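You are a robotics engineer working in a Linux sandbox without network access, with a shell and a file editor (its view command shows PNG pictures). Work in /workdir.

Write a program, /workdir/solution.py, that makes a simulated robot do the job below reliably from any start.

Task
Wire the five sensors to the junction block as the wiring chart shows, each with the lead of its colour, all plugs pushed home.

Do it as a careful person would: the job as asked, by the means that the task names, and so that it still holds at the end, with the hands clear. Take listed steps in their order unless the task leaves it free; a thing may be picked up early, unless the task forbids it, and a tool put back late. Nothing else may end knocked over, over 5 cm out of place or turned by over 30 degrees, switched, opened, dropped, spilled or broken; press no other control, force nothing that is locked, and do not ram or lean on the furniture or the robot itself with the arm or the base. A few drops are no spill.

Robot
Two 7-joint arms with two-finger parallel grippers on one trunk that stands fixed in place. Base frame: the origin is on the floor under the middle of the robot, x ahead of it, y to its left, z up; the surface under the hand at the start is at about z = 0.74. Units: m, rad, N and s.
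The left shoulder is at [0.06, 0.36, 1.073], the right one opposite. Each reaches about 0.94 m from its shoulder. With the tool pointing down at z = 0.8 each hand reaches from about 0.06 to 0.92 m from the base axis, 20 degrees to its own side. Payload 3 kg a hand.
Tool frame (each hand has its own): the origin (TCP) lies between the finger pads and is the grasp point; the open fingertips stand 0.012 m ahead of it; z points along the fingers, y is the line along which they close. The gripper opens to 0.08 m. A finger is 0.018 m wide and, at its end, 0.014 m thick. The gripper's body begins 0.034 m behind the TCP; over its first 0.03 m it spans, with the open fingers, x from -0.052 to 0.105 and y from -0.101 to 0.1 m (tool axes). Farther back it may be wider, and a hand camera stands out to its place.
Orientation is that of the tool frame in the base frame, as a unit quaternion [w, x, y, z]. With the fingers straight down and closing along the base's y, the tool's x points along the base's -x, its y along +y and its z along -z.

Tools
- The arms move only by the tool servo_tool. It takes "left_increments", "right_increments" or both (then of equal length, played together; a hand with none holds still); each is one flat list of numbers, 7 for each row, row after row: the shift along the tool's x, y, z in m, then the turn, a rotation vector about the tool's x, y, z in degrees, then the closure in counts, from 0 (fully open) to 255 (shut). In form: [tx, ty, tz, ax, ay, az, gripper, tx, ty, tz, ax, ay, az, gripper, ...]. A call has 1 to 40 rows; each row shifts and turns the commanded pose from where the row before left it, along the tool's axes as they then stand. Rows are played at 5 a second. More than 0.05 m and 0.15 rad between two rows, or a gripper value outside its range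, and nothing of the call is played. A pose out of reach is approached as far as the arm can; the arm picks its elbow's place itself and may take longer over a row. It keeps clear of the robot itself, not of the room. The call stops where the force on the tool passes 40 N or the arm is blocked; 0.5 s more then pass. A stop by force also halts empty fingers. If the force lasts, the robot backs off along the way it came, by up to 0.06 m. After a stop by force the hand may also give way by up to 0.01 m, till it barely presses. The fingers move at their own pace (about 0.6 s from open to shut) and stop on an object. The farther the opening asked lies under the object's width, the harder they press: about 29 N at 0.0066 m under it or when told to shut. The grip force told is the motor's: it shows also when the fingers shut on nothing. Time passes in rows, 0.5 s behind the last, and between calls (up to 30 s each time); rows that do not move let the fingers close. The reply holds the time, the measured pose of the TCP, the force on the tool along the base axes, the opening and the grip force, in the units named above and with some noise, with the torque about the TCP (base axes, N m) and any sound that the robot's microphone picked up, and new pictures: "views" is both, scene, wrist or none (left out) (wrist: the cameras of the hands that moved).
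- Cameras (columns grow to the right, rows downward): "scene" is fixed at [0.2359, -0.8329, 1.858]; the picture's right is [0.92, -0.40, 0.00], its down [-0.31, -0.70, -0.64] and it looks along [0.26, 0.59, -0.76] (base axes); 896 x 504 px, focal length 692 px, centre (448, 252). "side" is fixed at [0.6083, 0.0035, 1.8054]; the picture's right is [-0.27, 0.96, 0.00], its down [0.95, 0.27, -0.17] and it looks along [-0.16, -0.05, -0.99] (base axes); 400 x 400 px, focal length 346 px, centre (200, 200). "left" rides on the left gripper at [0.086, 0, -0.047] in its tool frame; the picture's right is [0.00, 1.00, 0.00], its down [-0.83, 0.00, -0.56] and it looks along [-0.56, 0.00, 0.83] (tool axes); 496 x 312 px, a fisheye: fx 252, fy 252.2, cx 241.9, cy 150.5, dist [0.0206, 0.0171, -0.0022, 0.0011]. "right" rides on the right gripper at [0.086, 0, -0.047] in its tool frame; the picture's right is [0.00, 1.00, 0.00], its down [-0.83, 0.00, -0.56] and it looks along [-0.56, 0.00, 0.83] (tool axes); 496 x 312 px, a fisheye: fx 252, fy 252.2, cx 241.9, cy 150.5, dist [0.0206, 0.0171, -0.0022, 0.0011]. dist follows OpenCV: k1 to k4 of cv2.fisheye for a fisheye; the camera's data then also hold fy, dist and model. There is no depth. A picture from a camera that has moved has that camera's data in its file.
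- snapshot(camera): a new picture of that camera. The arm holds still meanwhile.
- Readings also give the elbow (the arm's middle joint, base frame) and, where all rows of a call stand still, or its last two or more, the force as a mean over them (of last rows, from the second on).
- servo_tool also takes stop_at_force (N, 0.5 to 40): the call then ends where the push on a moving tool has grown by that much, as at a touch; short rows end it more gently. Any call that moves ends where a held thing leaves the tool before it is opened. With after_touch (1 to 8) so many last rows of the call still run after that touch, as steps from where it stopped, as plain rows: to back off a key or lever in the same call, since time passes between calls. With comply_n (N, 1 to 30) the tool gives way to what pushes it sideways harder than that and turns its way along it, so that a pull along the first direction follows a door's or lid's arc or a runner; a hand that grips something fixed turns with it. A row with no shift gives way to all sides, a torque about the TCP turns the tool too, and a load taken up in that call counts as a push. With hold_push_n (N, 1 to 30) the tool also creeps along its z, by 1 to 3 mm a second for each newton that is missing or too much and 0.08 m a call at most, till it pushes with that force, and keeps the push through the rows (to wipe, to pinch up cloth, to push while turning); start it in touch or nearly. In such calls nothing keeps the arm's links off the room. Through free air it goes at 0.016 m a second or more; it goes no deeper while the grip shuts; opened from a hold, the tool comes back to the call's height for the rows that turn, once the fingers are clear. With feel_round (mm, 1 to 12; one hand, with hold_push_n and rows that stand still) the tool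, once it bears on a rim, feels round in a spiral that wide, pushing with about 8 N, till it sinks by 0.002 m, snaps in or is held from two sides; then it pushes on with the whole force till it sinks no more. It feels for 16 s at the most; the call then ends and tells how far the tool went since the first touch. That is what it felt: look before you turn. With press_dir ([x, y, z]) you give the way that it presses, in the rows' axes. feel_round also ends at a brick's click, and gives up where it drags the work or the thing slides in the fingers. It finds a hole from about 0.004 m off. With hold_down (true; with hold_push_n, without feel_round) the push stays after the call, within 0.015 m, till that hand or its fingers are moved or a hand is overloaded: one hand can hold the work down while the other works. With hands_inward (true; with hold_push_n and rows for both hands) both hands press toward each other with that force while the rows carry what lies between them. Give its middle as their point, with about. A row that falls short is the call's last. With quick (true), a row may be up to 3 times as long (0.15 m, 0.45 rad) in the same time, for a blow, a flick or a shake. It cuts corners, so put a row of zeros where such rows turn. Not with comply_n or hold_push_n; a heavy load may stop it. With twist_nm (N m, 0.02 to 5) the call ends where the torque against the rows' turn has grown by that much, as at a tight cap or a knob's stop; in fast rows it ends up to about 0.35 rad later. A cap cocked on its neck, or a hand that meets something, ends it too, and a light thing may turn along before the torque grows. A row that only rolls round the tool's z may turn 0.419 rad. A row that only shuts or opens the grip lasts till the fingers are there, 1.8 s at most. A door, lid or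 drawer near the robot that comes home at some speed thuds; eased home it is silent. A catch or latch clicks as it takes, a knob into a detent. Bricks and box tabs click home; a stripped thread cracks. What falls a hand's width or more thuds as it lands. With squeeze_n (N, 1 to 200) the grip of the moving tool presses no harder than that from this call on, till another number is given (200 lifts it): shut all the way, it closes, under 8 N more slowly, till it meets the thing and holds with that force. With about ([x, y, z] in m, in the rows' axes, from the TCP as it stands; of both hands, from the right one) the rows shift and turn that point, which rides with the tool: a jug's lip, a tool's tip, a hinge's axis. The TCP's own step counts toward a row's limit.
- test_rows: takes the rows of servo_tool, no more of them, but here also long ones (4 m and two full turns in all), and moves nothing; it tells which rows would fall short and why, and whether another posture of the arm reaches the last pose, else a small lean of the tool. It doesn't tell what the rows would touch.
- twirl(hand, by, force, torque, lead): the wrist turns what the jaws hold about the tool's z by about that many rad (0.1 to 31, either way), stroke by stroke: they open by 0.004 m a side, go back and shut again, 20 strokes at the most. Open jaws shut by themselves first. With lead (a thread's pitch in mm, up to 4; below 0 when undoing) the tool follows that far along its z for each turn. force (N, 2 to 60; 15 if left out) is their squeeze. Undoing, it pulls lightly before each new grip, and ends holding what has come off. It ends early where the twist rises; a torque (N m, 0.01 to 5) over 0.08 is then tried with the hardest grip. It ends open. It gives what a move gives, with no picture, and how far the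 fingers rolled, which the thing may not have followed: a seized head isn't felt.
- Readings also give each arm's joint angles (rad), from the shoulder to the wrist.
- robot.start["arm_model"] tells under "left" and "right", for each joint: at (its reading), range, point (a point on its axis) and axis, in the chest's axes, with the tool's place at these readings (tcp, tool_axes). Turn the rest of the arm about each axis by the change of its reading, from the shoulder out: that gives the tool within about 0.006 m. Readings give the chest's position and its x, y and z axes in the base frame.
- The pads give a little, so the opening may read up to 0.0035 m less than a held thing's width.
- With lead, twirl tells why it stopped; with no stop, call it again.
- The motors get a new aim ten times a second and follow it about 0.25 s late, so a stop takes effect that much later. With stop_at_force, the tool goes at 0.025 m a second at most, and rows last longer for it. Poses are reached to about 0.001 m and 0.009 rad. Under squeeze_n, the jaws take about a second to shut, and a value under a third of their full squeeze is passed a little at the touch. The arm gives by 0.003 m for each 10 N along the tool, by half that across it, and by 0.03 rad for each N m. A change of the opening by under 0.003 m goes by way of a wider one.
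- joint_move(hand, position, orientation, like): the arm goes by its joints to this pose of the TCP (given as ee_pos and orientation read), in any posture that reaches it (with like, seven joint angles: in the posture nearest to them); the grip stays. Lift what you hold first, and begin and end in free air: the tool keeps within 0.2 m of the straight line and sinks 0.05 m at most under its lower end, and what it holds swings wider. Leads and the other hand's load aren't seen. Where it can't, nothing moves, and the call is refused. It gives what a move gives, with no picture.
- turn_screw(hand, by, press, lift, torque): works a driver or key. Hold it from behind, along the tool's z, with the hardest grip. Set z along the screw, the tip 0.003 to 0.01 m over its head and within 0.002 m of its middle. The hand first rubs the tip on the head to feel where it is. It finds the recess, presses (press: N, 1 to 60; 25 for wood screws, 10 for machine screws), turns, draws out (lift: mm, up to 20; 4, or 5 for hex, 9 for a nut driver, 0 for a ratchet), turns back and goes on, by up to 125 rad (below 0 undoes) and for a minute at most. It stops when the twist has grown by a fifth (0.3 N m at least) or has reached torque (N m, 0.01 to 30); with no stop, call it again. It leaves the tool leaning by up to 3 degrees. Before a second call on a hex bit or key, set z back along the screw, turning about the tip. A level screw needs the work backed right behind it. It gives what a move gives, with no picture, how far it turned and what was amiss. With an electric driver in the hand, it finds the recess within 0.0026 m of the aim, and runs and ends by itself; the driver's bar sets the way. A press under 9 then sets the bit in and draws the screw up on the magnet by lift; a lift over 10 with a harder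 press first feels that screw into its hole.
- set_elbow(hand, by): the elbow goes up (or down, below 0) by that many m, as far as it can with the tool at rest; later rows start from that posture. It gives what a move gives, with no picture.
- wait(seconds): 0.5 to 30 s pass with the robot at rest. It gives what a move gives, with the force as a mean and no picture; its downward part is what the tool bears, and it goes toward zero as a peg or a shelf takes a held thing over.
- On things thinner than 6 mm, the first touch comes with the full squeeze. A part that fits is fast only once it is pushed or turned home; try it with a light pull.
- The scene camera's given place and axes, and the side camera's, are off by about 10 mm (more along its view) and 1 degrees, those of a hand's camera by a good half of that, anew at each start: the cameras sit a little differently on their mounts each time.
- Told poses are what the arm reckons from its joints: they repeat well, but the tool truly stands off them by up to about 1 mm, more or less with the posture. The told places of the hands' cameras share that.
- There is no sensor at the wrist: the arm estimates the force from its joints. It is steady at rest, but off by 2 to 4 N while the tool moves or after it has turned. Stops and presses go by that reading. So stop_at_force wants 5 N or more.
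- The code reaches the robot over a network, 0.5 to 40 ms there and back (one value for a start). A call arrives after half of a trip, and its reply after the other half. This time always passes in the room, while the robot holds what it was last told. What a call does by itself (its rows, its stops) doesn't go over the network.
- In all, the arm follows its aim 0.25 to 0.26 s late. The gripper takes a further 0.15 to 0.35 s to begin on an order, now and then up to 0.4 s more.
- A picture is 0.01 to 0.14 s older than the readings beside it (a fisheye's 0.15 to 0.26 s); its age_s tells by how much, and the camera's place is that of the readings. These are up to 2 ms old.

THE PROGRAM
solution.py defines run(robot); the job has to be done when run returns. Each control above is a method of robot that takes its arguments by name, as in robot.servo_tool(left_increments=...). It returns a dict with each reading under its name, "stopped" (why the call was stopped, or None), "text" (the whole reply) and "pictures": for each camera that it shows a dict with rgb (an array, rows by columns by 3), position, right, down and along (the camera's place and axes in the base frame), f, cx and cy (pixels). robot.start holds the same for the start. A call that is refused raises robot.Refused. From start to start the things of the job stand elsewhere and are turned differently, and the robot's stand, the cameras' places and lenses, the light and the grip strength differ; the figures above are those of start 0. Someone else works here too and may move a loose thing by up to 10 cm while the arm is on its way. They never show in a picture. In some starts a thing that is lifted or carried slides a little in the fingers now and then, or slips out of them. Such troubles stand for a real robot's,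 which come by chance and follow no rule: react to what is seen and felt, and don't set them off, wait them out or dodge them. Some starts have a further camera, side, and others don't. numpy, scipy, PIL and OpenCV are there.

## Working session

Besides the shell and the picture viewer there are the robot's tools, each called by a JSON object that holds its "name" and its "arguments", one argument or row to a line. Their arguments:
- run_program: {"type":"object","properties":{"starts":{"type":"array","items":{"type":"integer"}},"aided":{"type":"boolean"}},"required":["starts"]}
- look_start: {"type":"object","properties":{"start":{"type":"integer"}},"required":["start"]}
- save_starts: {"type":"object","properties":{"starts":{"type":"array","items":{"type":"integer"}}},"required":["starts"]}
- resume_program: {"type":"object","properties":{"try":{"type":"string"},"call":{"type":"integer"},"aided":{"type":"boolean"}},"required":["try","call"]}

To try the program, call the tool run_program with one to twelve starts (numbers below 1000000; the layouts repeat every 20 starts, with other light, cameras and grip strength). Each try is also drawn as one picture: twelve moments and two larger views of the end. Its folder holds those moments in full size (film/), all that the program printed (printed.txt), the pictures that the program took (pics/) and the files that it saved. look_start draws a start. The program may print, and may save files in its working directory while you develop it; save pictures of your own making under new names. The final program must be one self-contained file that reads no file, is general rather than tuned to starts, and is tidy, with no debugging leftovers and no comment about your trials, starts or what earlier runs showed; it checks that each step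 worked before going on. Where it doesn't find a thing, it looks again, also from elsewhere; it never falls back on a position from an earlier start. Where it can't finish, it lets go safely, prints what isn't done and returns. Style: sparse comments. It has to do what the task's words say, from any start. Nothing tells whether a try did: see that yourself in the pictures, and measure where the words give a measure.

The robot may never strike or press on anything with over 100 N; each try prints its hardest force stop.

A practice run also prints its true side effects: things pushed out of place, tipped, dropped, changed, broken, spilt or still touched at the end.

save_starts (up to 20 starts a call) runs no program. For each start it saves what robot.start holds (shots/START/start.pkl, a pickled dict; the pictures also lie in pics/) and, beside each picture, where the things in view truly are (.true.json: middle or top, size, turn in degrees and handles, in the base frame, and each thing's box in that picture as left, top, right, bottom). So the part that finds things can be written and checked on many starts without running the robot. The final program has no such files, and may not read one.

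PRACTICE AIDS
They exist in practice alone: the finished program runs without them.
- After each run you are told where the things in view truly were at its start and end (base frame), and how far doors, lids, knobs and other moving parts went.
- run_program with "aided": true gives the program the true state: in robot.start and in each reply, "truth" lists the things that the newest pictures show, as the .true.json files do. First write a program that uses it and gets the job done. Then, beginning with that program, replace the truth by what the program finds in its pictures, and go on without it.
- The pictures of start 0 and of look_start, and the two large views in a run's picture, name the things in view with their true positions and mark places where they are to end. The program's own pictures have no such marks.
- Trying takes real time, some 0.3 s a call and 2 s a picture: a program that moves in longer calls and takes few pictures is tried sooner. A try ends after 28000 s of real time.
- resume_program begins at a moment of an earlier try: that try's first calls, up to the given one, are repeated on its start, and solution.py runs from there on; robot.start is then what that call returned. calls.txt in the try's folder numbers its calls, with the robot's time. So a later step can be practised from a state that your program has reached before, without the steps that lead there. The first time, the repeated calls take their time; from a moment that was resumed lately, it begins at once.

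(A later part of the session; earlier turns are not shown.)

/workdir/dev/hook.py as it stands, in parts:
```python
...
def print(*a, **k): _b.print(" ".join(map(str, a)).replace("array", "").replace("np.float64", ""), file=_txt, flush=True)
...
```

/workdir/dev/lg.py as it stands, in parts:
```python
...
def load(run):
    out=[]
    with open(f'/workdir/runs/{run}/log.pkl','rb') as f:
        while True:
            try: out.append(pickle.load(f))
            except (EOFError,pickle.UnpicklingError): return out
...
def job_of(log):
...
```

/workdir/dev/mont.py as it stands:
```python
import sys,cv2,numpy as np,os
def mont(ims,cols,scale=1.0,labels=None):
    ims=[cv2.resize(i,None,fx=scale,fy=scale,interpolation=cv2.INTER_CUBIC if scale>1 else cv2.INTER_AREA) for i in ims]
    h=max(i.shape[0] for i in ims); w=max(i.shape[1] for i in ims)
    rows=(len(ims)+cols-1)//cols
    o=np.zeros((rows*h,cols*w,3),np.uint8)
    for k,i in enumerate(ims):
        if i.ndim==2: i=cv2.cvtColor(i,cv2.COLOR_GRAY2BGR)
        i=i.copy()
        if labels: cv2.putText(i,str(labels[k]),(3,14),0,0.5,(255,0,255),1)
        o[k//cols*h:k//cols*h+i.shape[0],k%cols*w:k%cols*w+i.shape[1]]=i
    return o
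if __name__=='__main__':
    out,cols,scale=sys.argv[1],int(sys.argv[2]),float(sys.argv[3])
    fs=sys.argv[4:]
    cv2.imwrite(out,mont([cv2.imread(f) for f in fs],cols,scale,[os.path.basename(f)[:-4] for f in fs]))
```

```bash
cd /workdir/dev; cat parts/p7.py
```

```text
class Job:
    def __init__(self, robot):
        self.robot = robot
        self.reading = dict(robot.start)
        self.arms = {arm.side: arm for arm in (Arm(robot, hand, self.reading) for hand in ('right', 'left'))}
        self.block, self.rail, self.chart = junction_block(), sensor_rail(), Chart()
        self.room = self.inks = None
        self.leads, self.tables = [], {}

    def taken(self):
        return [socket for lead in self.leads for socket in lead.taken()]

    # moving and looking

    def go(self, arm, *poses, **options):
        stop = arm.move(*poses, **options)
        if stop:
            raise Setback(f'a move of the {arm.hand} arm ended early: {stop}')

    def margin(self, poses):
        boxes = HAND + finger_boxes(OPEN)
        margin = self.room.clearance(poses, boxes)
        return np.minimum(margin, self.room.headroom(poses, boxes) + 0.025) if self.taken() else margin

    def route(self, arm, goal):
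        """A way to a pose that is as high as it has to be."""
        start, goal = arm.commanded(), arm.unwound(goal)
        way = []
        for lift in np.arange(0, 0.3, 0.03) if self.room else ():
            level = min(start[2], goal[2]) + lift
            way = [shifted(pose, max(level - pose[2], 0) * UP) for pose in (start, goal)]
            if self.margin(way_through(way, 16)).min() > 0.02:
                break
        return way + [goal]

    def travel(self, arm, goal, **options):
        if arm.move(*self.route(arm, goal), **options):
            self.park(arm)
            self.go(arm, *self.route(arm, goal), **options)

    def park(self, arm):
        rest = np.array([0.33, 0.64 * arm.side, 1.08, 180, 0, 0])
        if length(arm.commanded()[:3] - rest[:3]) < 0.01:
            return
        for _ in range(3):
            if not arm.move(*self.route(arm, rest)):
                return arm.straighten()
            pose = arm.pose
            arm.move(shifted(pose * [1, 1, 1, 1, 0.6, 0.6], 0.04 * UP + 0.03 * unit(rest[:3] - pose[:3])))
        if arm.pose[2] > BENCH_Z + 0.2:
            arm.swing(rest)

    def look(self, arm, target, distance, heading, pitch, roll=0):
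        offsets = grid((0, 0.04, 0.08, 0.13), np.arange(-80, 81, 20), np.arange(-45, 16, 15), [0])
        poses = arm.unwound(viewpoint(target, distance + offsets[:, 0], offsets[:, 1:] + [heading, pitch, roll]))
        cost = length(offsets / [0.05, 30, 20, 1])
        cost += 3 * shortfall(self.room.ease(arm, poses), 0.25) + 12 * shortfall(self.margin(poses), 0.04)
        self.travel(arm, poses[np.argmin(cost)], rest=1)
        view = arm.look()
        return view if self.inks is None else paint(view, self.inks)

    def side_of(self, point):
        return 1 if (point - self.block.at([0, 0])) @ self.block.left > 0 else -1

    def scan(self, target, distance):
        arm = self.arms[self.side_of(target)]
        self.park(self.arms[-arm.side])
        arm.closure = 0
        return [self.look(arm, target, distance, self.room.heading + 180 + 60 * arm.side, pitch, roll * arm.side)
                for pitch, roll in ((15, -17), (15, 17), (42, 0))]

    # the survey

    def survey(self):
        block, rail, chart, arm = self.block, self.rail, self.chart, self.arms[-1]
        self.park(self.arms[1])
        self.travel(arm, viewpoint(np.array([0.6, 0, 0.76]), 0.38, [180, 20, 0]), rest=1)
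        block.find(arm.look(), [0.6, 0, 0], 0.25)
        facing = block.place[2] + 180
        poses = arm.unwound(viewpoint(block.at([0.25, 0]) + 0.06 * UP, 0.38, grid([facing], np.arange(-10, -31, -5), [0])))
        self.travel(arm, poses[np.argmax(np.minimum(arm.postures(poses)[1], 0.2))], rest=1)
        views = [arm.look()]
        rail.find(views[0], np.r_[block.at([0.16, 0])[:2], block.place[2]], 0.08)
        near = np.r_[rail.at([0.1, 0])[:2], rail.place[2]]
        chart.find(views[0], near)
        self.room = Room(block, rail, chart)
        middle = block.at([0.06, 0])
        sides = []
        for arm in self.arms.values():
            self.park(self.arms[-arm.side])
            views += [self.look(arm, *spot) for spot in (
                (block.at([0, 0]), 0.15, facing, 20), (rail.at([-0.02, 0]), 0.17, facing, 10),
                (middle, 0.24, facing - arm.side * 85, 0), (middle, 0.3, facing, -15),
                (middle, 0.24, facing + arm.side * 75, -10))]
            sides.append(self.scan(block.at([0.02, 0.25 * arm.side]), 0.3))
        error = calibrate(views, [block, rail], {arm.hand: arm.mount for arm in self.arms.values()})
        for arm in self.arms.values():
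            arm.aim = None
        value = chart.find(views[0], near)
        self.room = Room(block, rail, chart)
        self.inks = chart.inks(views[0])
        (sensors, a), (ports, b) = (match_tags(chart.tags(views[0], i), f, views) for i, f in enumerate((rail, block)))
        self.leads = [Lead(row, f'B{s + 1} to X{p + 1}', block.sockets()[p], rail.sockets()[s])
                      for row, (s, p) in enumerate(zip(sensors, ports))]
        debug('survey', self, error, value, a, b)
        for arm, side in zip(self.arms.values(), sides):
            for view in side:
                view.remount(arm.mount)
                paint(view, self.inks)
            for lead in self.leads:
                plugs, cable = lead.seen_in(side, self.room)
                if sum(plug.score for plug in plugs) > sum(plug.score for plug in lead.plugs):
                    lead.plugs, lead.cable = plugs, cable

    # the order of the leads

    def insertion_cost(self, lead, end, arm, before):
        if (lead, end, arm) not in self.tables:
            way = Insertion(self.room, arm, held_as(GRIP_TILT), lead.sockets[end], end)
            self.tables[lead, end, arm] = way.base, {other: sum(map(way.crowding, other.sockets)) for other in self.leads}
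        base, crowding = self.tables[lead, end, arm]
        return np.min(base + sum(crowding[other] for other in before if other is not lead))

    def choose(self):
        """The lead to go on with: the first of the order that leaves the hand the most room."""
        def total(order):
            return sum(min(self.insertion_cost(lead, end, arm, done + list(order[:i])) for arm in self.arms.values())
                       for i, lead in enumerate(order) for end in (0, 1))

        done = [lead for lead in self.leads if all(lead.seated)]
        left = [lead for lead in self.leads if not all(lead.seated) and lead.tries < 10]
        if not left:
            return None
        order = min(itertools.permutations(left), key=lambda order: total(order) - 1000 * any(order[0].seated))
        debug('order', [l.name[:2] for l in order], '%.1f' % total(order))
        return order[0]

    # handling a lead

    def locate(self, lead):
        """Look where the lead was, then farther afield; notes what lies round it too."""
        block = self.block
        was = np.mean([plug.centre for plug in lead.plugs], 0) if lead.plugs else block.at([0, 0])
        side = self.side_of(was)
        places = [(was, 0.24)] + [(block.at([0.02, y * side]), 0.3) for y in (0.25, 0.01, -0.25)]
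        best = (-1, None, None)
        for target, distance in places:
            for _ in range(2):
                views = self.scan(target, distance)
                plugs, cable = lead.seen_in(views, self.room)
                middle = np.mean([plug.centre for plug in plugs], 0) if plugs else target
                if length((middle - target)[:2]) < 0.09:
                    break
                target, distance = middle, 0.22
            best = max(best, (1000 * sum(plug.score for plug in plugs) + 0.1 * len(cable), views, (plugs, cable)), key=lambda b: b[0])
            if plugs:
                break
        _, views, (lead.plugs, lead.cable) = best
        debug('plugs', lead, lead.plugs)
        around = [other.seen_in(views, self.room) if other is not lead else (lead.plugs, lead.cable) for other in self.leads]
        for other, (plugs, cable) in zip(self.leads, around):
            if len(plugs) == other.seated.count(False):
                other.plugs, other.cable = plugs, cable
        return [plug for plugs, _ in around for plug in plugs], np.concatenate([cable for _, cable in around])

    def plan_grasp(self, lead, end):
        plugs, cables = self.locate(lead)
        plugs += [Plug(socket + SEAT * UP, -UP) for socket in self.taken()]
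        wired = [other for other in self.leads if any(other.seated)]
        costs = {arm: self.insertion_cost(lead, end, arm, wired) for arm in self.arms.values()}
        handicaps = {arm: cost - min(costs.values()) for arm, cost in costs.items()}
        grasps = []
        for plug in lead.plugs:
            own = np.r_[lead.cable[cKDTree(plug.at(np.linspace(-0.04, TIP, 30))).query(lead.cable)[0] < 0.011],
                        cables[cKDTree(plug.at(np.linspace(0.012, TIP, 8))).query(cables)[0] < 0.008], [plug.centre]]
            clutter = Clutter(self.room, [other for other in plugs if other is not plug], cables, lead.cable)
            grasps += plug_grasps(clutter, plug, own, lead.sockets[end], handicaps)
        for grasp in grasps:
            if not lead.taken():
                grasp.cost += 5 * (not grasp.ready) + 1.5 * (grasp.arm.side != self.side_of(grasp.pose[:3]))
        if min((grasp.cost for grasp in grasps), default=np.inf) > DETOUR:
            grasps += cable_grasps(Clutter(self.room, plugs, cables, lead.cable), lead, self.arms.values())
        grasps.sort(key=lambda grasp: grasp.cost)
        debug('grasps', grasps[:1] + [g for g in grasps if g.ready][:1])
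        if not grasps or grasps[0].cost > HOPELESS:
            raise Setback(f'lead {lead.name} is out of sight or out of reach')
        return grasps[0]

    def follow(self, lead, grasp):
        """Look at the plug from just above it, and move the grasp along if it has shifted a little."""
        view, plug, pose = paint(grasp.arm.look(), self.inks), grasp.held, grasp.pose

        def moved(x):
            return plug.centre + x * [1, 1, 0], spin(UP, np.radians(x[..., 2])) @ plug.axis

        def score(x, spread=0.001):
            return outline_score([view], lead.colour, *moved(x), spread) - 3 * length(x[:, :2])

        changes = grid(*[np.arange(-0.014, 0.015, 0.002)] * 2, np.arange(-24, 25, 6))
        change, value = climb(score, changes[np.argmax(score(changes, 0.002))], (0.001, 0.001, 2), 3)
        debug('recheck', change, '%.2f' % value)
        grasp.held = Plug(*moved(change), plug.score)
        place = grasp.held.centre + spin(UP, np.radians(change[2])) @ (pose[:3] - plug.centre)
        grasp.pose = np.r_[place, pose[3] + change[2], pose[4:]]
        before, after = self.room.clearance(np.array([pose, grasp.pose]), HAND + finger_boxes(grasp.gap), bench=False)
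        if value < 0.6 * plug.score or after < min(before - 0.002, 0.002):
            raise Setback(f'lead {lead.name} has moved')

    def pick(self, lead, grasp):
        arm = grasp.arm
        self.park(self.arms[-arm.side])
        arm.closure = round(255 * (1 - grasp.gap / OPEN))
        self.travel(arm, shifted(grasp.pose, 0.04 * UP), rest=1)
        if not grasp.slack:
            self.follow(lead, grasp)
        pose = grasp.pose
        self.go(arm, shifted(pose, 0.018 * UP))
        stop = arm.move(pose, speed=0.015, stop_at_force=7)
        if stop:
            debug('down', arm, pose, stop)
        if stop and arm.pose[2] > pose[2] + 0.003:
            raise Setback('the hand met something on its way down')
        arm.jaws(0, 3)
        debug('closed', arm)
        self.check_hold(grasp)
        self.go(arm, shifted(arm.commanded(), 0.04 * UP), speed=0.08)

    def check_hold(self, grasp):
        low, high = (0.0008, 0.006) if grasp.slack else (0.0105, 0.0145)
        if not low < grasp.arm.gap < high:
            raise Setback(f'the {grasp.arm.hand} hand has lost its hold')

    def free_place(self, lead, grasp):
        """The pose at which to lay down what the hand holds, so that its plug is easy to take; and that plug."""
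        arm, room, block = grasp.arm, self.room, self.block
        if lead.taken():
            turns = np.arange(60, 116, 5.0)
            axes = toward(room.heading + np.r_[turns, -turns])
            plugs = lead.taken()[0] + 0.28 * axes
            cost = 8 * shortfall(np.abs((plugs - block.at([0, 0])) @ block.left), 0.33)
        else:
            side = self.side_of(grasp.pose[:3])
            x, y, turns = grid(np.arange(-0.04, 0.17, 0.02), (0.2, 0.24, 0.28, 0.32), (-30, -15, 0, 15, 30)).T
            plugs, axes = block.at(np.c_[x, y * side]), toward(room.heading - 105 * side + turns)
            cost = 10 * np.abs(y - 0.22) + np.abs(turns) / 30 + 5 * np.abs(x)
        others = [other.cable for other in self.leads if other is not lead] + [room.edges[:1]]
        others += [plug.at([TAIL, 0, TIP]) for plug in lead.plugs]
        area = plugs[:, None] + grid((0.03, 0, -0.04, -0.08), (-0.02, 0, 0.02)) @ np.stack([axes, np.cross(UP, axes)], 1)
        area[..., 2] = room.floor + RADIUS
        flip = 180 * round((grasp.pose[3] - bearing(grasp.held.axis)) / 180)
        level = grasp.pose[4] - np.cos(np.radians(flip)) * np.degrees(np.arcsin(grasp.held.axis[2]))
        poses = np.c_[plugs - min(grasp.slack, 0.1) * axes, grid(bearing(axes) + flip, [np.clip(level, -20, 30)], [0])]
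        poses[:, 2] = room.floor + 0.003 - lowest(poses, finger_boxes(0))
        poses = arm.unwound(poses)
        cost += (8 * shortfall(cKDTree(np.concatenate(others)).query(area)[0], 0.04).mean(1)
                 + 8 * shortfall(room.distance(area), 0.03).max(1)
                 + 60 * np.maximum((block.at([-0.08, 0]) - area) @ block.ahead, 0).max(1)
                 + 12 * shortfall(room.ease(arm, poses), 0.25) ** 2
                 + 20 * shortfall(room.clearance(poses, HAND, bench=False), 0.03)
                 + 3 * length(poses[:, :2] - grasp.pose[:2]) + np.abs(poses[:, 3] - grasp.pose[3]) / 200)
        best = np.argmin(cost)
        return poses[best], Plug(area[best, 4], axes[best])

    def set_aside(self, lead, grasp):
        arm, floor = grasp.arm, self.room.floor
        pose, plug = self.free_place(lead, grasp)
        start = arm.commanded()
        if self.room.headroom(way_through([grasp.pose, pose], 12), finger_boxes(0)).min() > -0.04:
            level = floor + 0.07
        else:
            level = floor + (0.25 if lead.taken() else 0.34)
        top = shifted(start, max(level - start[2], 0) * UP)
        over = shifted(pose, (min(level, floor + 0.13) - pose[2]) * UP)
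        bend = way_through([top, over], 3)[2]
        bend[2] = top[2]
        debug('aside', pose, 0, level)
        self.go(arm, top, bend, over, speed=0.12)
        self.check_hold(grasp)
        lead.plugs = [plug]
        self.go(arm, shifted(pose, 0.03 * UP), speed=0.08)
        arm.move(pose, speed=0.025, stop_at_force=6)
        self.let_go(arm)

    def let_go(self, arm):
        arm.jaws(LOOSE, 2)
        arm.move(shifted(arm.commanded(), 0.06 * UP - 0.03 * axes_of(arm.pose)[:, 2]), speed=0.08)

    def inspect(self, lead, grasp):
        """Show the held plug to both hands' cameras; returns it in tool axes."""
        arm = grasp.arm
        other, facing, start = self.arms[-arm.side], self.room.heading + 180, arm.commanded()
        if lead.taken():
            spot = lead.taken()[0] - 0.06 * self.block.ahead + 0.22 * UP
        else:
            spot = self.block.at([-0.075, 0.08 * self.side_of(grasp.pose[:3])]) + 0.12 * UP
        poses = arm.unwound([[*spot, facing + turn * arm.side, -10, roll * arm.side] for turn, roll in ((-15, 32), (18, 24))])
        self.go(arm, shifted(start, max(self.room.floor + 0.13 - start[2], 0) * UP), poses[0], speed=0.12)
        self.check_hold(grasp)
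        self.travel(other, pose_with(CAMERA_AT, spot - 0.19 * toward(self.room.heading + 90 * arm.side, 38),
                                     [facing, 18, 45 * other.side]))
        views = []
        for pose in poses:
            arm.move(pose, rest=1)
            self.check_hold(grasp)
            views += [paint(one.look(), self.inks) for one in (arm, other)]
            views[-1].hide(finger_boxes(arm.gap), arm.pose[:3], axes_of(arm.pose), 3)
            for view in views[-2:]:
                view.refer_to(arm.pose)
        held = fit_held(views, lead.colour)
        debug('held', lead, arm, held)
        self.park(other)
        return held

    def insert(self, grasp, held, socket, end):
        arm = grasp.arm
        way = Insertion(self.room, arm, held, socket, end)
        cost = way.base + sum(map(way.crowding, self.taken()))
        home = way.poses[np.argmin(cost)]
        debug('insertion', home[3:].round(), '%.1f' % cost.min())
        if cost.min() > HOPELESS:
            return False
        back = -axes_of(home)[:, 2]
        away = shifted(home, 0.08 * back + 0.05 * UP)
        self.go(arm, away, shifted(home, 0.03 * UP), speed=0.12)
        self.check_hold(grasp)
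        stop = arm.move(shifted(home, 0.011 * UP), speed=0.025, stop_at_force=8)
        debug('hover', arm, home, socket, stop)
        arm.play([[0] * 6 + [arm.closure]] * 5, hold_push_n=18, feel_round=4, press_dir=held.axis.tolist())
        arm.aim = None
        snapped = 'snap' in self.reading['text']
        debug('pushed', arm, home, stop)
        if not snapped:
            self.go(arm, shifted(home, 0.03 * UP), away, speed=0.08)
            return False
        self.go(arm, np.r_[home[:2], arm.pose[2], home[3:]], speed=0.03)
        arm.jaws(LOOSE, 2)
        self.go(arm, shifted(home, 0.05 * back + 0.003 * UP), away, speed=0.08)
        return True

    def advance(self, lead):
        """Get one plug of a lead into its socket, or else the lead to a better place."""
        end = lead.seated.index(False)
        grasp = self.plan_grasp(lead, end)
        self.pick(lead, grasp)
        socket = lead.sockets[end]
        for _ in range(2 * grasp.ready):
            if self.insert(grasp, self.inspect(lead, grasp), socket, end):
                lead.seated[end] = True
                trail = np.mean([plug.centre for plug in lead.plugs], 0) - socket
                lead.plugs = [Plug(socket + trail * min(1, 0.22 / length(trail)), unit(trail))]
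                return
        self.set_aside(lead, grasp)

    def audit(self):
        """Look at all sockets and note which of them hold their plug."""
        views = []
        for arm in self.arms.values():
            self.park(self.arms[-arm.side])
            arm.closure, arm.popped = 0, False
            views += [self.look(arm, fixture.at([0, 0.03 * arm.side]) + 0.02 * UP, 0.22, self.room.heading + 180 - turn * arm.side, -15)
                      for fixture, turn in ((self.block, 15), (self.block, 65), (self.rail, 55), (self.rail, 15))]
        for lead, end in itertools.product(self.leads, (0, 1)):
            score, rise = fit_standing(views, lead.colour, lead.sockets[end])
            debug('audit', lead, end, score, rise)
            lead.seated[end] = lead.seated[end] and score > 0.25
        debug('audited', self)

    def work(self):
        self.survey()
        while lead := self.choose():
            lead.tries += 1
            try:
                self.advance(lead)
            except Setback as why:
                print(why)
                debug('setback', self, lead)
                for arm in self.arms.values():
                    if arm.closure and arm.pose[2] < 1.07:
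                        self.let_go(arm)
            if any(arm.popped for arm in self.arms.values()) or not self.choose():
                self.audit()
        debug('end', self)
        for arm in self.arms.values():
            self.park(arm)


def run(robot):
    Job(robot).work()
```

```bash
cd /workdir/dev; cat hook.py dbg.py exp3.py lg.py o.py jj.py show.py; ls /workdir/runs; cat /workdir/runs/014_start1/out.txt | head -60
```

```text
# ---- development recorder
import pickle as _pk
_log = open('log.pkl', 'wb')
_txt = open('out.txt', 'w')
import builtins as _b
def print(*a, **k): _b.print(" ".join(map(str, a)).replace("array", "").replace("np.float64", ""), file=_txt, flush=True)
def note(kind, **kw):
    _pk.dump(dict(kind=kind, **kw), _log); _log.flush()
class _Rec:
    def __init__(s, r): s.r = r; s.start = r.start; s.Refused = r.Refused; s.n = 0; s.last = {}; s.truth = None; s.pic = 0
    def __getattr__(s, name):
        f = getattr(s.r, name)
        def g(**kw):
            out = f(**kw); s.n += 1
            if 'time' in out: s.last = {k: v for k, v in out.items() if k not in ('pictures', 'truth', 'text')}
            if out.get('truth'): s.truth = out['truth']
            extra = [l for l in out['text'].split('\n') if not l.startswith(('left_', 'right_', 'chest', 'time', 'taken', 'left joints', 'right joints', 'the left tool', 'the right tool', 'stops so')) and 'it sank and' not in l]
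            if extra: print('   [%d t=%.0f]' % (s.n, s.last.get('time', 0)), ' | '.join(extra).replace('out of reach, approached as far as the arm can', 'SHORT')[:260])
            note('call', n=s.n, name=name, kw={k: (len(v) // 7 if k.endswith('increments') else v) for k, v in kw.items()}, out={k: v for k, v in out.items() if k != 'text'}, extra=extra, last=s.last)
            return out
        return g
_run = run
def run(robot):
    global REC
    np.set_printoptions(suppress=True, precision=4, linewidth=200)
    note('start', start={k: v for k, v in robot.start.items() if k != 'pictures'})
    REC = _Rec(robot)
    _run(REC)
NAMES = ['yellow', 'orange', 'green', 'purple', 'black']
_AUD = []
def _true(colour, fresh=False):
    if fresh and REC.truth: REC.snapshot(camera='scene')
    return np.array([x['centre'] for x in (REC.truth or []) if x['name'] == NAMES[colour] + ' plug']).reshape(-1, 3)
def _mm(v): return np.round(np.asarray(v) * 1000, 1)
def _loc(p): return _mm((p - _JOB.block.at([0, 0]) + 0.032 * UP) @ spin(UP, np.radians(_JOB.block.place[2]))).round()
def _err(p, T): return _mm(p - T[np.argmin(length(T - p))]) if len(T) else ''
def debug(kind, *a):
    global _JOB, _LEAD
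    t = '%d t=%.0f' % (REC.n, REC.last.get('time', 0))
    if kind == 'survey':
        _JOB = j = a[0]
        print(t, 'survey', np.round(a[1:], 2), j.block.place, j.block.floor, [l.name for l in j.leads], [_mm(x.mount[6:]) for x in j.arms.values()])
        note('cal', mounts={x.hand: x.mount for x in j.arms.values()}, block=j.block.place, rail=j.rail.place, floor=j.block.floor, chart=j.chart.place, inks=j.inks)
    elif kind == 'plugs':
        _LEAD = a[0]
        print(t, '== plugs', NAMES[a[0].colour], a[0].seated, *[('%.2f' % p.score, _loc(p.centre), 'dip %.0f' % -np.degrees(np.arcsin(p.axis[2])), _err(p.centre, _true(a[0].colour))) for p in a[1]])
    elif kind == 'grasps':
        print(t, 'grasps', *['%s %s cost %.1f along %.0f gap %.0f ang %s |' % (g.arm.hand, 'ready' if g.ready else 'CABLE %.2f' % g.slack if g.slack else 'MOVE', g.cost, 1000 * (g.pose[:3] - g.held.centre) @ g.held.axis, 1000 * g.gap, np.round([g.pose[3], wrap(g.pose[3] - bearing(g.held.axis)), g.pose[4]])) for g in a[0]])
    elif kind in ('down', 'entered', 'pushed'):
        print(t, kind, _mm((a[0].pose - a[1])[:3]), a[0].read('force'), a[2])
    elif kind == 'closed': print(t, kind, _mm(a[0].gap), a[0].read('grip_force'))
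    elif kind == 'hang':
        T = _true(a[0].colour, True); p = a[1].pose
        print(t, kind, _loc(p[:3]), *_mm((T - p[:3]) @ spin(UP, np.radians(p[3]))).round())
    elif kind == 'held':
        p = a[1].pose; R = axes_of(p); h = a[2]; T = (_true(a[0].colour) - p[:3]) @ R
        print(t, kind, '%.2f' % h.score, 'along %.1f under %.1f tilt %.1f' % (-1000 * h.centre @ h.axis, 1000 * h.centre @ np.cross(h.axis, [0, 1, 0]), np.degrees(np.arctan2(h.axis[2], h.axis[0]))), _err(h.centre, T), _mm(a[1].gap))
        note('held', n=REC.n, colour=a[0].colour, pose=p, gap=a[1].gap, centre=h.centre, axis=h.axis, score=h.score)
    elif kind == 'hover':
        T = _true(_LEAD.colour, True); want = a[2] + SEAT * UP + (a[0].pose - a[1])[:3]
        tilt = [x['tilt'] for x in (REC.truth or []) if x['name'].endswith('plug') and length(x['centre'] - want) < 0.02]
        print(t, kind, _err(want, T), tilt, a[3])
    elif kind == 'setback':
        print(t, 'SETBACK', NAMES[a[1].colour], *[_loc(q) for q in _true(a[1].colour, True)], 'hands', *[(_loc(x.pose[:3]), _mm(x.gap)) for x in a[0].arms.values()])
    elif kind == 'aside': print(t, kind, _loc(a[0][:3]), a[0][3:].round(), '%.1f level %.2f' % (a[1], a[2] - 0.74))
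    elif kind == 'audit': _AUD.append('%s%d%s %.2f %.1f' % (NAMES[a[0].colour][0], a[1], '+' if a[0].seated[a[1]] else '-', a[2], 1000 * a[3]))
    elif kind == 'audited': print(t, 'audit', ' | '.join(_AUD)); _AUD.clear()
    elif kind == 'end':
        j = a[0]
        _b.print(t, 'seated', sum(sum(l.seated) for l in a[0].leads), 'tries', [l.tries for l in a[0].leads]); print(t, 'END', [l.seated for l in a[0].leads])
    else: print(t, kind, *a)


def run(robot):
    j = Job(robot); j.survey()
    for ci in (2,):
        lead = j.leads[ci]
        g = j.plan_grasp(lead, 0); j.pick(lead, g); arm = g.arm; other = j.arms[-arm.side]
        s = arm.commanded()
        st = np.r_[j.block.at([0, 0.2 * arm.side]) + 0.42 * UP, j.room.heading + 90 * arm.side, 47, 0]
        j.go(arm, shifted(s, 0.3 * UP) * [1, 1, 1, 1, 0.3, 1], speed=0.1)
        j.travel(other, viewpoint(st[:3] - 0.25 * UP - 0.08 * arm.side * j.block.left, 0.34, [j.room.heading + 180 + 60 * arm.side, -20, 0]))
        for heading, pitch in ((90, 0), (90, -25), (90, 25), (180, 0), (240, 47)):
            st[3:5] = j.room.heading + heading * arm.side, pitch
            print('stop', arm.move(arm.unwound(st), speed=0.1))
            for k in range(9):
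                other.look(); p = arm.pose
                T = [x for x in REC.truth if x['name'] == NAMES[ci] + ' plug' and length(x['centre'] - p[:3]) > 0.05]
                print(heading, pitch, '%.1f' % REC.last['time'], *[(_mm((x['centre'] - p[:3]) @ spin(UP, np.radians(p[3]))).round(), x.get('tilt')) for x in T])
                robot.wait(seconds=0.7 if k < 6 else 3.3)
import pickle,sys,glob,numpy as np,cv2
sys.path.insert(0,'/workdir/dev')
from mont import mont
import sol
from sol import *
np.set_printoptions(suppress=True, precision=4, linewidth=200)
def load(run):
    out=[]
    with open(f'/workdir/runs/{run}/log.pkl','rb') as f:
        while True:
            try: out.append(pickle.load(f))
            except (EOFError,pickle.UnpicklingError): return out
def views_of(log,mounts=None):
    vs=[]
    for e in log:
        if e['kind']=='call' and e['name']=='snapshot' and e['kw']['camera'] in('left','right'):
            h=e['kw']['camera']; v=View(e['out']['pictures'][h],h,np.array(e['last'][h+'_ee_pos']),e['last'][h+'_finger_gap'],mounts[h] if mounts else np.zeros(9))
            v.truth=e['out'].get('truth'); v.last=e['last']; v.n=e['n']; vs.append(v)
    return vs
def bgr(v): return np.ascontiguousarray(v.rgb[:,:,::-1].astype(np.uint8))
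def crop(v,p,half=28,k=5,layer=None,draw=True):
    c=v.project(p.centre); M=np.array([[k,0,half*k-k*c[0]],[0,k,half*k-k*c[1]]])
    src=bgr(v) if layer is None else cv2.cvtColor(np.clip(v.layers[layer][...,0]*200,0,255).astype(np.uint8),cv2.COLOR_GRAY2BGR)
    im=cv2.warpAffine(src,M,(int(2*half*k),)*2,flags=cv2.INTER_CUBIC)
    if draw:
        s=unit(p.centre-v.position); a=unit(np.cross(p.axis,s)); n=np.cross(p.axis,a); F=np.stack([p.axis,a,n,-n*np.sign(p.axis@s)])
        for o,col in ((sol.PAINTED,(255,0,255)),(sol.METAL,(255,255,0))):
            for q in v.project(p.centre+o[:,:4]@F): cv2.circle(im,tuple(np.round(M@np.r_[q,1]).astype(int)),1,col,-1)
    return im
NAMES=['yellow','orange','green','purple','black']
def job_of(log):
    class R: start=log[0]['start']
    sol.debug=lambda *a: None
    j=Job(R); c=[x for x in log if x['kind']=='cal'][0]
    for a in j.arms.values(): a.mount[:]=c['mounts'][a.hand]
    j.block.place,j.rail.place,j.chart.place,j.inks=c['block'],c['rail'],c['chart'],c['inks']; j.block.floor=j.rail.floor=c['floor']
    j.room=Room(j.block,j.rail,j.chart); j.mounts=c['mounts']
    j.leads=[Lead(i,NAMES[i],j.block.sockets()[p],j.rail.sockets()[i]) for i,p in enumerate((4,0,6,1,3))]
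    return j
def scans_of(log,j):
    vs=[v for v in views_of(log,j.mounts) if v.last[v.hand+'_finger_gap']>0.07 and v.n>39]
    out=[];i=0
    while i+2<len(vs):
        a=vs[i:i+3]
        if len({v.hand for v in a})==1 and a[2].n-a[0].n==4: out.append([paint(v,j.inks) for v in a]); i+=3
        else: i+=1
    return out
def truths(views,colour):
    T=[x['centre'] for v in views for x in (v.truth or []) if x['name']==NAMES[colour]+' plug']
    U=[]
    for t in T:
        if all(length(np.subtract(t,u))>0.004 for u in U): U.append(t)
    return np.reshape(U,(-1,3))
import sys,re
run=sys.argv[1]; lo,hi=(int(sys.argv[2]),int(sys.argv[3])) if len(sys.argv)>2 else (0,9999)
out=[];n=0
for l in open(f'/workdir/runs/{run}/out.txt'):
    l=re.sub(r' +',' ',l.strip()).replace('[ ','[').replace('([','[').replace('])',']').replace('. ',' ').replace('.]',']').replace('., ',' ').replace(', ',' ').replace("'",'').replace('False','F').replace('True','T').replace(' None','').replace(' ]',']')
    m=re.match(r'\[?(\d+) t=\d+\]? (.*)',l)
    if m: n,l=int(m[1]),m[2]
    if not lo<=n<=hi or l.startswith(('order','closed','pushed','hover')): continue
    if l.startswith('== plugs'):
        l=re.sub(r'(dip -?\d+) \[[^\]]*\]',r'\1',l[9:]); out.append(f'\n{n} {l}'); continue
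    if l.startswith('grasps'): l=l[7:].split('|')[0].replace('cost ','').replace('along ','a').replace('gap ','g').replace('ang ','').replace('right','R').replace('left','L').strip()
    if l.startswith('recheck'):
        v=[float(x) for x in re.findall(r'-?[\d.]+',l)]
        if abs(v[0])+abs(v[1])<0.003 and v[3]>0.42: continue
        l='re %.0f %.0f %.0f %.2f'%(v[0]*1000,v[1]*1000,v[2],v[3])
    if l.startswith('held'):
        v=[float(x) for x in re.findall(r'-?[\d.]+',l)]; l='held %.2f a%.0f u%.0f t%.0f'%tuple(v[:4])+(' ERR%.0f'%max(map(abs,v[4:7])) if len(v)>7 and max(map(abs,v[4:7]))>1.5 else '')
    if l.startswith('SETBACK'): l=l.split('hands')[0].split(' ',2)[2]
    if l.startswith('aside'): l=re.sub(r' [\d.]+ level',' h',l)
    l=re.sub(r'hand SHORT: row[^:]*:','SHORT',l).replace('(1 is at the shoulder)','').replace('; the commanded pose is now the measured one','').replace('heard: ','').replace('insertion','ins')
    l=re.sub(r'the \w+ hand has lost its hold','LOST',l); l=re.sub(r'lead .. to .. has moved','MOVED',l); l=re.sub(r'lead .. to .. is out.*','OUT',l).replace('the hand met something on its way down','MET')
    out.append(('\n%d '%n if l.startswith('audit') else ' ; ')+l)
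print(''.join(out))
from lg import *
log=load(sys.argv[1]); j=job_of(log); want=[tuple(map(int,a.split('-'))) for a in sys.argv[2:]]
for e in log:
    if e['kind']=='call' and e['name']!='snapshot' and any(w[0]<=e['n']<=w[-1] for w in want):
        for a in j.arms.values():
            if a.hand+'_increments' in e['kw'] or e['kw'].get('hand')==a.hand:
                a.reading=e['out']; p=a.pose; q,r=a.postures(p)
                print(e['n'],a.hand[0],p[:3].round(3),p[3:].round(),a.read('joint angles').round(1),'own',q[0].round(1),'F',a.read('force').round(),'%.1f'%(a.gap*1000))
from lg import *
run=sys.argv[1]; log=load(run); want=[int(a) for a in sys.argv[2:]]
S={e['n']:e for e in log if e['kind']=='call' and e['name']=='snapshot'}
if not want: print([(n,e['kw']['camera'][:2]) for n,e in S.items()]); sys.exit()
ims=[];lab=[]
for w in want:
    n=max(k for k in S if k<=w); e=S[n]; c=e['kw']['camera']; im=np.asarray(e['out']['pictures'][c]['rgb'])[:,:,::-1].astype(np.uint8)
    if c=='scene':
        p=e['out']['pictures'][c]; cal=[x for x in log if x['kind']=='cal'][0]; d=np.r_[cal['block'][:2],0.82]-p['position']
        u,v=[int(p['f']*(d@p[k])/(d@p['along'])+p[o]) for k,o in (('right','cx'),('down','cy'))]
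        im=cv2.resize(cv2.getRectSubPix(np.ascontiguousarray(im),(372,234),(u,v)),(496,312),interpolation=cv2.INTER_CUBIC)
    if c=='side': im=cv2.resize(im,(312,312))
    ims.append(np.ascontiguousarray(im)); lab.append('%d %s t=%.0f'%(n,c,e['last']['time']))
cv2.imwrite('../v/a.png',mont(ims,min(3,len(ims)) if len(ims)!=4 else 2,1.0 if len(ims)>2 else 1.5,lab))
002_start0
003_start0
004_start0
005_start0
006_start1
006_start5
007_start11
007_start19
007_start5
007_start7
008_start0
009_start0
010_start0
011_start0
011_start1
012_start1
013_start0
013_start2
013_start3
014_start1
39 t=61 survey [0.1  0.51 0.96 0.95] [ 0.6065 -0.0498 -0.0446] 0.7399991610517699 ['B1 to X5', 'B2 to X1', 'B3 to X7', 'B4 to X2', 'B5 to X4'] [([-0.1, -0.4, -0.1]), ([0.1, 0.4, 0.1])]
45 t=87 == plugs green [False, False] ('0.62', ([118., 268.,   6.]), 'dip 0', ([ 0.5,  0. , -0.7])) ('0.62', ([165., 258.,   6.]), 'dip 0', ([ 0.8,  0.9, -0.7]))
45 t=87 grasps left CABLE 0.04 cost 9.2 along 0 gap 18 ang [256.   0.   0.] | left ready cost 11.1 along -7 gap 30 ang [258.   0.  47.] |
49 t=98 closed 3.4 28.0
stop None
90 0 112.5 (([ -41.,    6., -333.]), 5)
90 0 113.8 (([ -43.,    1., -334.]), 4)
90 0 115.0 (([ -46.,   -5., -334.]), 3)
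90 0 116.2 (([ -46.,   -8., -334.]), 2)
90 0 117.5 (([ -45.,   -7., -335.]), 3)
90 0 118.7 (([ -43.,   -5., -335.]), 3)
90 0 119.9 (([ -42.,   -1., -335.]), 4)
90 0 123.7 (([ -44.,    6., -335.]), 4)
90 0 127.6 (([ -43.,   -3., -335.]), 3)
stop None
90 -25 133.1 (([ -52.,   -0., -320.]), 4)
90 -25 134.3 (([ -49.,   -1., -322.]), 4)
90 -25 135.6 (([ -49.,   -1., -323.]), 4)
90 -25 136.8 (([ -51.,   -0., -324.]), 3)
90 -25 138.0 (([ -51.,   -0., -324.]), 3)
90 -25 139.2 (([ -50.,    1., -325.]), 4)
90 -25 140.5 (([ -49.,    1., -325.]), 4)
90 -25 144.3 (([ -48.,    1., -326.]), 4)
90 -25 148.1 (([ -48.,    1., -326.]), 4)
stop None
90 25 154.3 (([  -7.,    1., -355.]), 4)
90 25 155.5 (([ -10.,    1., -354.]), 4)
90 25 156.7 (([ -12.,    1., -354.]), 3)
90 25 157.9 (([ -12.,    1., -354.]), 3)
90 25 159.2 (([ -11.,    1., -354.]), 3)
90 25 160.4 (([ -10.,    1., -354.]), 4)
90 25 161.6 (([ -10.,    1., -354.]), 4)
90 25 165.4 (([ -10.,    1., -354.]), 4)
90 25 169.3 (([ -10.,    1., -354.]), 4)
stop None
180 0 176.4 (([ -30.,    1., -342.]), 4)
180 0 177.7 (([ -32.,    2., -343.]), 4)
180 0 178.9 (([ -32.,    3., -343.]), 4)
180 0 180.1 (([ -32.,    3., -343.]), 4)
180 0 181.4 (([ -32.,    2., -343.]), 4)
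180 0 182.6 (([ -32.,    1., -343.]), 4)
180 0 183.8 (([ -32.,    1., -343.]), 4)
180 0 187.7 (([ -32.,    1., -343.]), 4)
180 0 191.5 (([ -32.,    1., -343.]), 4)
stop None
240 47 198.2 (([  15.,    3., -360.]), 5)
240 47 199.5 (([  13.,    3., -359.]), 4)
240 47 200.7 (([  10.,    3., -360.]), 4)
240 47 201.9 (([  10.,    3., -360.]), 4)
240 47 203.1 (([   9.,    2., -360.]), 4)
240 47 204.4 (([  10.,    2., -360.]), 4)
240 47 205.6 (([  10.,    1., -360.]), 4)
240 47 209.4 (([  11.,    0., -360.]), 4)
240 47 213.2 (([  11.,    0., -360.]), 4)
```

View /workdir/start0/pics/000_scene.png

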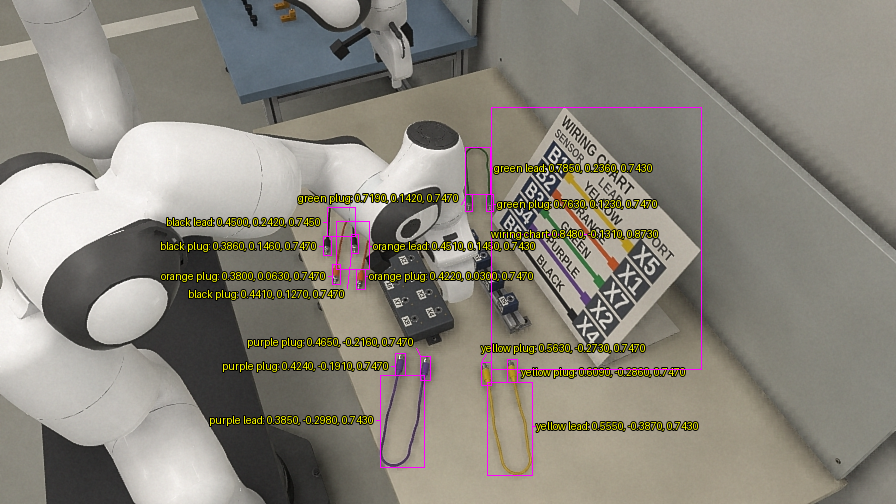

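```bash
cd /workdir/dev; cat t2.py; echo ----; cat t4.py; echo ----; cat t.py; ls /workdir/shots | tr '\n' ' '; ls /workdir/shots/3 /workdir/shots/3/pics; nproc; python3 o.py 013_start3 | head -40
```

```text
from lg import *
for r in ('011_start0','011_start1'):
    log=load(r); prev=None
    for e in log:
        if e['kind']=='call' and e['name']=='servo_tool':
            h=[k for k in e['kw'] if 'incr' in k][0].split('_')[0]
            ex={k:v for k,v in e['out'].items() if ' hand' in k}
            if ex: print(r,e['n'],e['kw'],str(ex)[:150],'\n      ',np.round(prev[h+'_joint angles'],2),np.round(e['out'][h+'_joint angles'],2))
            prev=e['out']
print(log[0]['start']['arm_model']['left']['range'])
----
from lg import *
import inspect
D=[]
for run in ('011_start0','012_start1'):
    log=load(run); j=job_of(log); S=scans_of(log,j)[::2]; socks=np.r_[j.block.sockets(),j.rail.sockets()]+SEAT*UP
    for vs in S:
        L=[]
        for c in range(5):
            T=truths(vs,c)
            for p in find_plugs(vs,c,j.room):
                if length(socks-p.centre).min()<0.015 or p.score<0.15: continue
                d=length(T-p.centre).min(initial=1)
                if d<0.003 or d>0.008: L.append((c,p,d<0.003,d))
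        D.append((vs,j.inks,L,run))
        for v in vs: v.layers=[]
F=sorted([(p.score,i,c,p) for i,(vs,inks,L,run) in enumerate(D) for c,p,ok,d in L if not ok],key=lambda x:-x[0])[:12]
for s,i,c,p in F: print(D[i][3],D[i][0][2].n,NAMES[c],'%.2f'%s,p.centre.round(3),p.axis.round(1))
cv2.imwrite('../v/a.png',mont([np.vstack([crop(v,p,32,2) for v in D[i][0]]) for s,i,c,p in F],12,1,['%s %.2f'%(NAMES[c][0],s) for s,i,c,p in F]))
print(np.sort([p.score for d in D for c,p,ok,_ in d[2] if ok]).round(2)[:20])
----
from lg import *
import json
for run in ('011_start0','011_start1'):
    j=job_of(load(run))
    res=[]
    for o in itertools.permutations(j.leads):
        c=[min(j.insertion_cost(l,e,a,o[:i]) for a in j.arms.values()) for i,l in enumerate(o) for e in (0,1)]
        res.append((sum(c),''.join(l.name[0] for l in o)))
    res.sort(); print(' '.join('%s:%.0f'%(b,a) for a,b in res))
for s in range(20):
    T={}
    for f in glob.glob(f'../shots/{s}/pics/*.true.json'):
        d=json.load(open(f)); d=d if isinstance(d,list) else d.get('things',d)
        for x in d:
            if x['name'].endswith('lead'): T[x['name'][:2]]=round((x['centre'][2]-0.74)*1000)
    print(s,T)
0 1 10 11 12 13 14 15 16 17 18 19 2 3 4 5 6 7 8 9 /workdir/shots/3:
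pics
start.pkl

/workdir/shots/3/pics:
000_left.json
000_left.png
000_left.true.json
000_right.json
000_right.png
000_right.true.json
000_scene.json
000_scene.png
000_scene.true.json
000_side.json
000_side.png
000_side.true.json
2
 ; survey [0.1 0.57 0.97 0.98] [0.6073 0.0503 0.0299] 0.7397830248822416 [B1 to X5 B2 to X1 B3 to X7 B4 to X2 B5 to X4] [[-0.2 -0.1 -0.2] [0.2 0.1 0.3]]
47 purple [F F] (0.65 [-49 -182 6] dip 0) (0.64 [-1 -183 6] dip 0) ; R CABLE 0.04 9.9 a0 g18 [268 -180 30] ; aside [10 -318 18] [285 30 0] h 0.07
63 purple [F F] (0.67 [-38 -243 6] dip 0) (0.66 [16 -265 6] dip 0) ; R ready 0.0 a-7 g30 [77 0 47] ; held 0.47 a-7 u9 t47 ; ins [190 -43 0] 0.0 ; snap
91 purple [T F] (0.63 [5 -124 14] dip 35) ; R CABLE 0.07 12.0 a-2 g18 [207 0 0] ; aside [-30 229 18] [105 25 0] h 0.25
109 purple [T F] (0.69 [-47 312 7] dip 1) ; L ready 13.7 a1 g30 [113 0 47] ; LOST ; [-48 313 9] [26 24 47] 
123 purple [T F] (0.65 [-49 313 6] dip 0) ; L ready 12.4 a-3 g30 [115 0 41] ; stopped in row 1 (left hand): the force on the tool passed its limit at 40 N (the readings are from after the stop) ; held 0.45 a-14 u14 t43 ; ins [115 -47 0] 0.0 ; snap
151 black [F F] (0.69 [54 162 8] dip 1) (0.69 [-22 173 8] dip 0) ; L ready 5.7 a-3 g30 [274 15 47] ; held 0.28 a-23 u-4 t134 ERR13 ; ins [85 44 0] 2.9 ; left SHORT the arm is stretched; short by 0.005 m and 0.052 rad) ; a move of the left arm ended early: the arm fell short ; [18 -126 168] [105 100 11]  ; thud ; left SHORT the arm is stretched; short by 0.007 m and 0.0 rad)
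188 black [F F] (0.65 [33 -124 13] dip 28) (0.58 [104 98 13] dip 33) ; R CABLE 0.18 17.3 a0 g18 [392 0 0] ; LOST ; [34 -124 13] [107 100 12] 
204 black [F F] (0.55 [105 99 14] dip 39) (0.54 [34 -125 12] dip 28) ; L CABLE 0.14 19.0 a-3 g18 [219 -180 30] ; LOST ; [34 -124 13] [107 100 12] 
220 black [F F] (0.59 [106 99 12] dip 30) (0.53 [34 -125 13] dip 29) ; R CABLE 0.09 14.0 a-2 g18 [173 0 0] ; LOST ; [34 -124 13] [107 100 12] 
233 black [F F] (0.58 [106 99 13] dip 32) (0.54 [34 -125 12] dip 28) ; L CABLE 0.17 27.8 a0 g18 [212 0 0] ; aside [26 337 15] [255 -2 0] h 0.34
256 black [F F] (0.66 [88 123 11] dip 23) ; L CABLE 0.15 19.2 a-3 g18 [90 0 0] ; LOST ; [40 -119 7] [88 124 12] 
269 black [F F] (0.63 [88 123 12] dip 25) ; L CABLE 0.09 18.9 a-4 g18 [253 0 30] ; LOST ; [40 -119 7] [88 124 12] 
282 black [F F] (0.68 [88 123 11] dip 22) ; R CABLE 0.14 15.1 a-0 g18 [377 -180 0] ; LOST ; [40 -119 7] [88 124 12] 
298 black [F F] (0.62 [88 123 11] dip 23) ; R CABLE 0.18 17.5 a-1 g18 [216 -180 0] ; aside [26 337 17] [435 -12 0] h 0.34 ; right SHORT the arm is stretched; short by 0.011 m and 0.122 rad) ; a move of the right arm ended early: the arm fell short ; [33 59 151] [-35 191 196]  ; thud
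333 black [F F] ; R CABLE 0.09 10.0 a2 g18 [353 0 0] ; LOST ; [-363 -676 -733] [-279 -676 -733] 
354 green [F F] (0.69 [62 427 6] dip 0) (0.66 [183 311 8] dip 1) ; L CABLE 0.04 9.2 a1 g18 [27 0 0] ; aside [-29 282 16] [255 -6 0] h 0.07
370 green [F F] (0.65 [-43 237 6] dip 0) (0.63 [-93 292 6] dip 0) ; L ready 0.1 a-7 g30 [254 0 47] ; held 0.35 a-6 u8 t47 ; ins [180 -43 0] 0.1 ; snap
398 green [T F] (0.62 [-10 123 18] dip 38) ; R CABLE 0.09 13.2 a-2 g18 [311 -180 0] ; aside [-25 -216 17] [90 -20 0] h 0.25
422 green [T F] (0.58 [15 -258 6] dip 0) ; L ready 1.8 a-7 g30 [253 15 47] ; held 0.43 a-7 u9 t47 ; ins [120 -43 0] 0.0 ; snap
460 orange [F F] (0.64 [-98 -7 12] dip 28) ; R MOVE 14.6 a3 g30 [381 -180 30] ; aside [0 -200 15] [285 2 0] h 0.34
477 orange [F F] (0.64 [-10 -187 7] dip -4) ; R MOVE 13.4 a-6 g30 [170 0 -20] ; re 5 -1 0 0.39 ; aside [-0 -280 17] [105 -20 0] h 0.34
494 orange [F F] (0.64 [-18 -258 7] dip -3) ; R CABLE 0.05 10.3 a-1 g18 [418 -180 0] ; aside [53 -248 16] [285 -5 0] h 0.07
511 orange [F F] (0.63 [69 -162 7] dip 0) (0.59 [58 -193 6] dip 0) ; R ready 4.0 a-7 g30 [423 0 41] ; held 0.49 a-7 u9 t40 ; ins [155 -50 0] 0.5 ; snap
552 orange [T F] (0.48 [-59 17 15] dip 26) ; L CABLE 0.18 23.0 a-2 g18 [252 0 30] ; aside [-22 246 18] [105 30 0] h 0.25 ; pop
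582 audit y0- 0.12 2.0 | y1- 0.13 6.0 | o0+ 0.10 0.5 | o1- 0.12 8.0 | g0+ 0.65 -0.5 | g1+ 0.65 -0.5 | p0+ 0.65 -1.0 | p1+ 0.64 -0.5 | b0- 0.11 2.5 | b1- 0.14 1.0
588 orange [np.F_ F] (0.67 [28 360 8] dip 0) (0.66 [-67 399 9] dip 7) ; L ready 0.4 a-8 g30 [151 0 41] ; re -2 2 0 0.64 ; held 0.37 a-8 u7 t47 ; ins [125 -43 0] 0.9 ; held 0.35 a-8 u8 t47 ERR2 ; ins [125 -43 0] 0.9 ; snap
636 orange [T F] (0.63 [28 128 12] dip 23) ; R CABLE 0.15 27.3 a-0 g18 [257 -180 -20] ; aside [-51 235 17] [295 -20 0] h 0.25 ; stopped in row 9 (right hand): the force on the tool changed by as much as was asked; the commanded pose now lies on the rows line as far along as the tool got
660 orange [T F] (0.66 [-16 237 7] dip -3) ; R ready 6.2 a-6 g30 [365 15 32] ; held 0.47 a-7 u8 t25 ; ins [150 -65 0] 19.7 ; pop ; held 0.47 a-7 u8 t26 ; ins [150 -64 0] 19.6 ; aside [1 -207 18] [265 28 0] h 0.25
719 audit y0- 0.12 3.0 | y1- 0.13 7.5 | o0+ 0.11 7.0 | o1- 0.12 8.0 | g0+ 0.66 0.0 | g1+ 0.62 0.0 | p0+ 0.68 -0.5 | p1+ 0.65 0.0 | b0- 0.12 7.5 | b1- 0.14 7.5
726 orange [np.F_ F] (0.61 [3 -195 6] dip 0) ; R CABLE 0.04 9.4 a-2 g18 [246 0 0] ; stopped in row 9 (right hand): the force on the tool changed by as much as was asked; the commanded pose now lies on the rows line as far along as the tool got ; down [0.8 1.1 4.4] [1.5 -0.5 2] stopped in row 9 (right hand): the force on the tool changed by as much as was asked; the commanded pose now lies on the rows line as far along as the tool got ; MET ; [-8 -186 10] [-32 124 17] 
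738 orange [np.F_ F] (0.63 [-17 -182 6] dip -0) ; R CABLE 0.04 9.5 a-2 g18 [229 0 0] ; aside [-10 -319 17] [105 16 0] h 0.34
754 yellow [F F] (0.63 [142 -211 6] dip 0) (0.61 [54 -263 6] dip 0) ; R CABLE 0.05 9.3 a1 g18 [139 0 0] ; aside [-28 -244 16] [105 -4 0] h 0.07
776 yellow [F F] (0.62 [156 -198 6] dip 0) (0.61 [-41 -204 7] dip 0) ; R ready 4.5 a-11 g30 [406 -15 47] ; held 0.54 a-15 u8 t47 ; ins [180 -43 0] 0.0 ; snap
825 yellow [T F] ; R CABLE 0.19 14.5 a0 g18 [235 0 0] ; aside [-101 235 15] [115 -2 0] h 0.07
864 yellow [T F] ; R CABLE 0.14 12.8 a-2 g18 [213 0 0] ; aside [-56 249 18] [100 23 0] h 0.07 ; pop
892 audit y0+ 0.13 3.0 | y1- 0.12 1.5 | o0- 0.11 8.0 | o1- 0.13 8.0 | g0+ 0.64 0.0 | g1+ 0.64 0.5 | p0+ 0.66 -0.5 | p1+ 0.65 -0.5 | b0- 0.11 1.5 | b1- 0.16 8.0
904 yellow [np.F_ F] (0.65 [-42 176 12] dip 23) ; L ready 4.4 a-1 g30 [260 0 33] ; held 0.24 a-1 u6 t56 ; ins [125 -34 0] 0.8 ; snap
951 yellow [T F] ; R CABLE 0.17 13.0 a-0 g18 [170 0 0] ; aside [-101 235 16] [115 4 0] h 0.07
988 yellow [T F] ; R CABLE 0.14 11.5 a-0 g18 [159 0 0] ; aside [-101 235 16] [115 3 0] h 0.07
```

```bash
cd /workdir/dev; cat > lay.py <<'EOF'
from lg import *
import json
def things(s):
    T={}
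    for f in glob.glob(f'/workdir/shots/{s}/pics/*.true.json'):
        d=json.load(open(f)); d=d if isinstance(d,list) else d.get('things',d)
        for x in d:
            L=T.setdefault(x['name'],[])
            if all(x.get('centre')!=y.get('centre') for y in L): L.append(x)
    return T
if __name__=='__main__':
    T=things(3)
    for k,v in T.items():
        if not k.endswith(('lead','plug')): print(k,{a:b for a,b in v[0].items() if a not in('name','box')})
    j=job_of(load('013_start3')); print(j.block.place,j.rail.place,j.chart.place)
    T=things(1)
    for k,v in T.items():
        if not k.endswith(('lead','plug')): print(k,{a:b for a,b in v[0].items() if a not in('name','box')})
    j=job_of(load('014_start1')); print(j.block.place,j.rail.place,j.chart.place)
EOF
python3 lay.py | cut -c1-260
```

```text
[0.6073 0.0503 0.0299] [0.7622 0.0504 0.0767] [  0.8705  -0.0445 -14.8125]
wiring chart {'centre': [0.94, -0.129, 0.873], 'size': [0.42, 0.193, 0.265], 'yaw': -98.0, 'tilt': 0, 'foot_top_z': [0.74, 1.005]}
[ 0.6065 -0.0498 -0.0446] [ 0.7616 -0.05   -0.0099] [ 0.847  -0.117  -7.6875]
```

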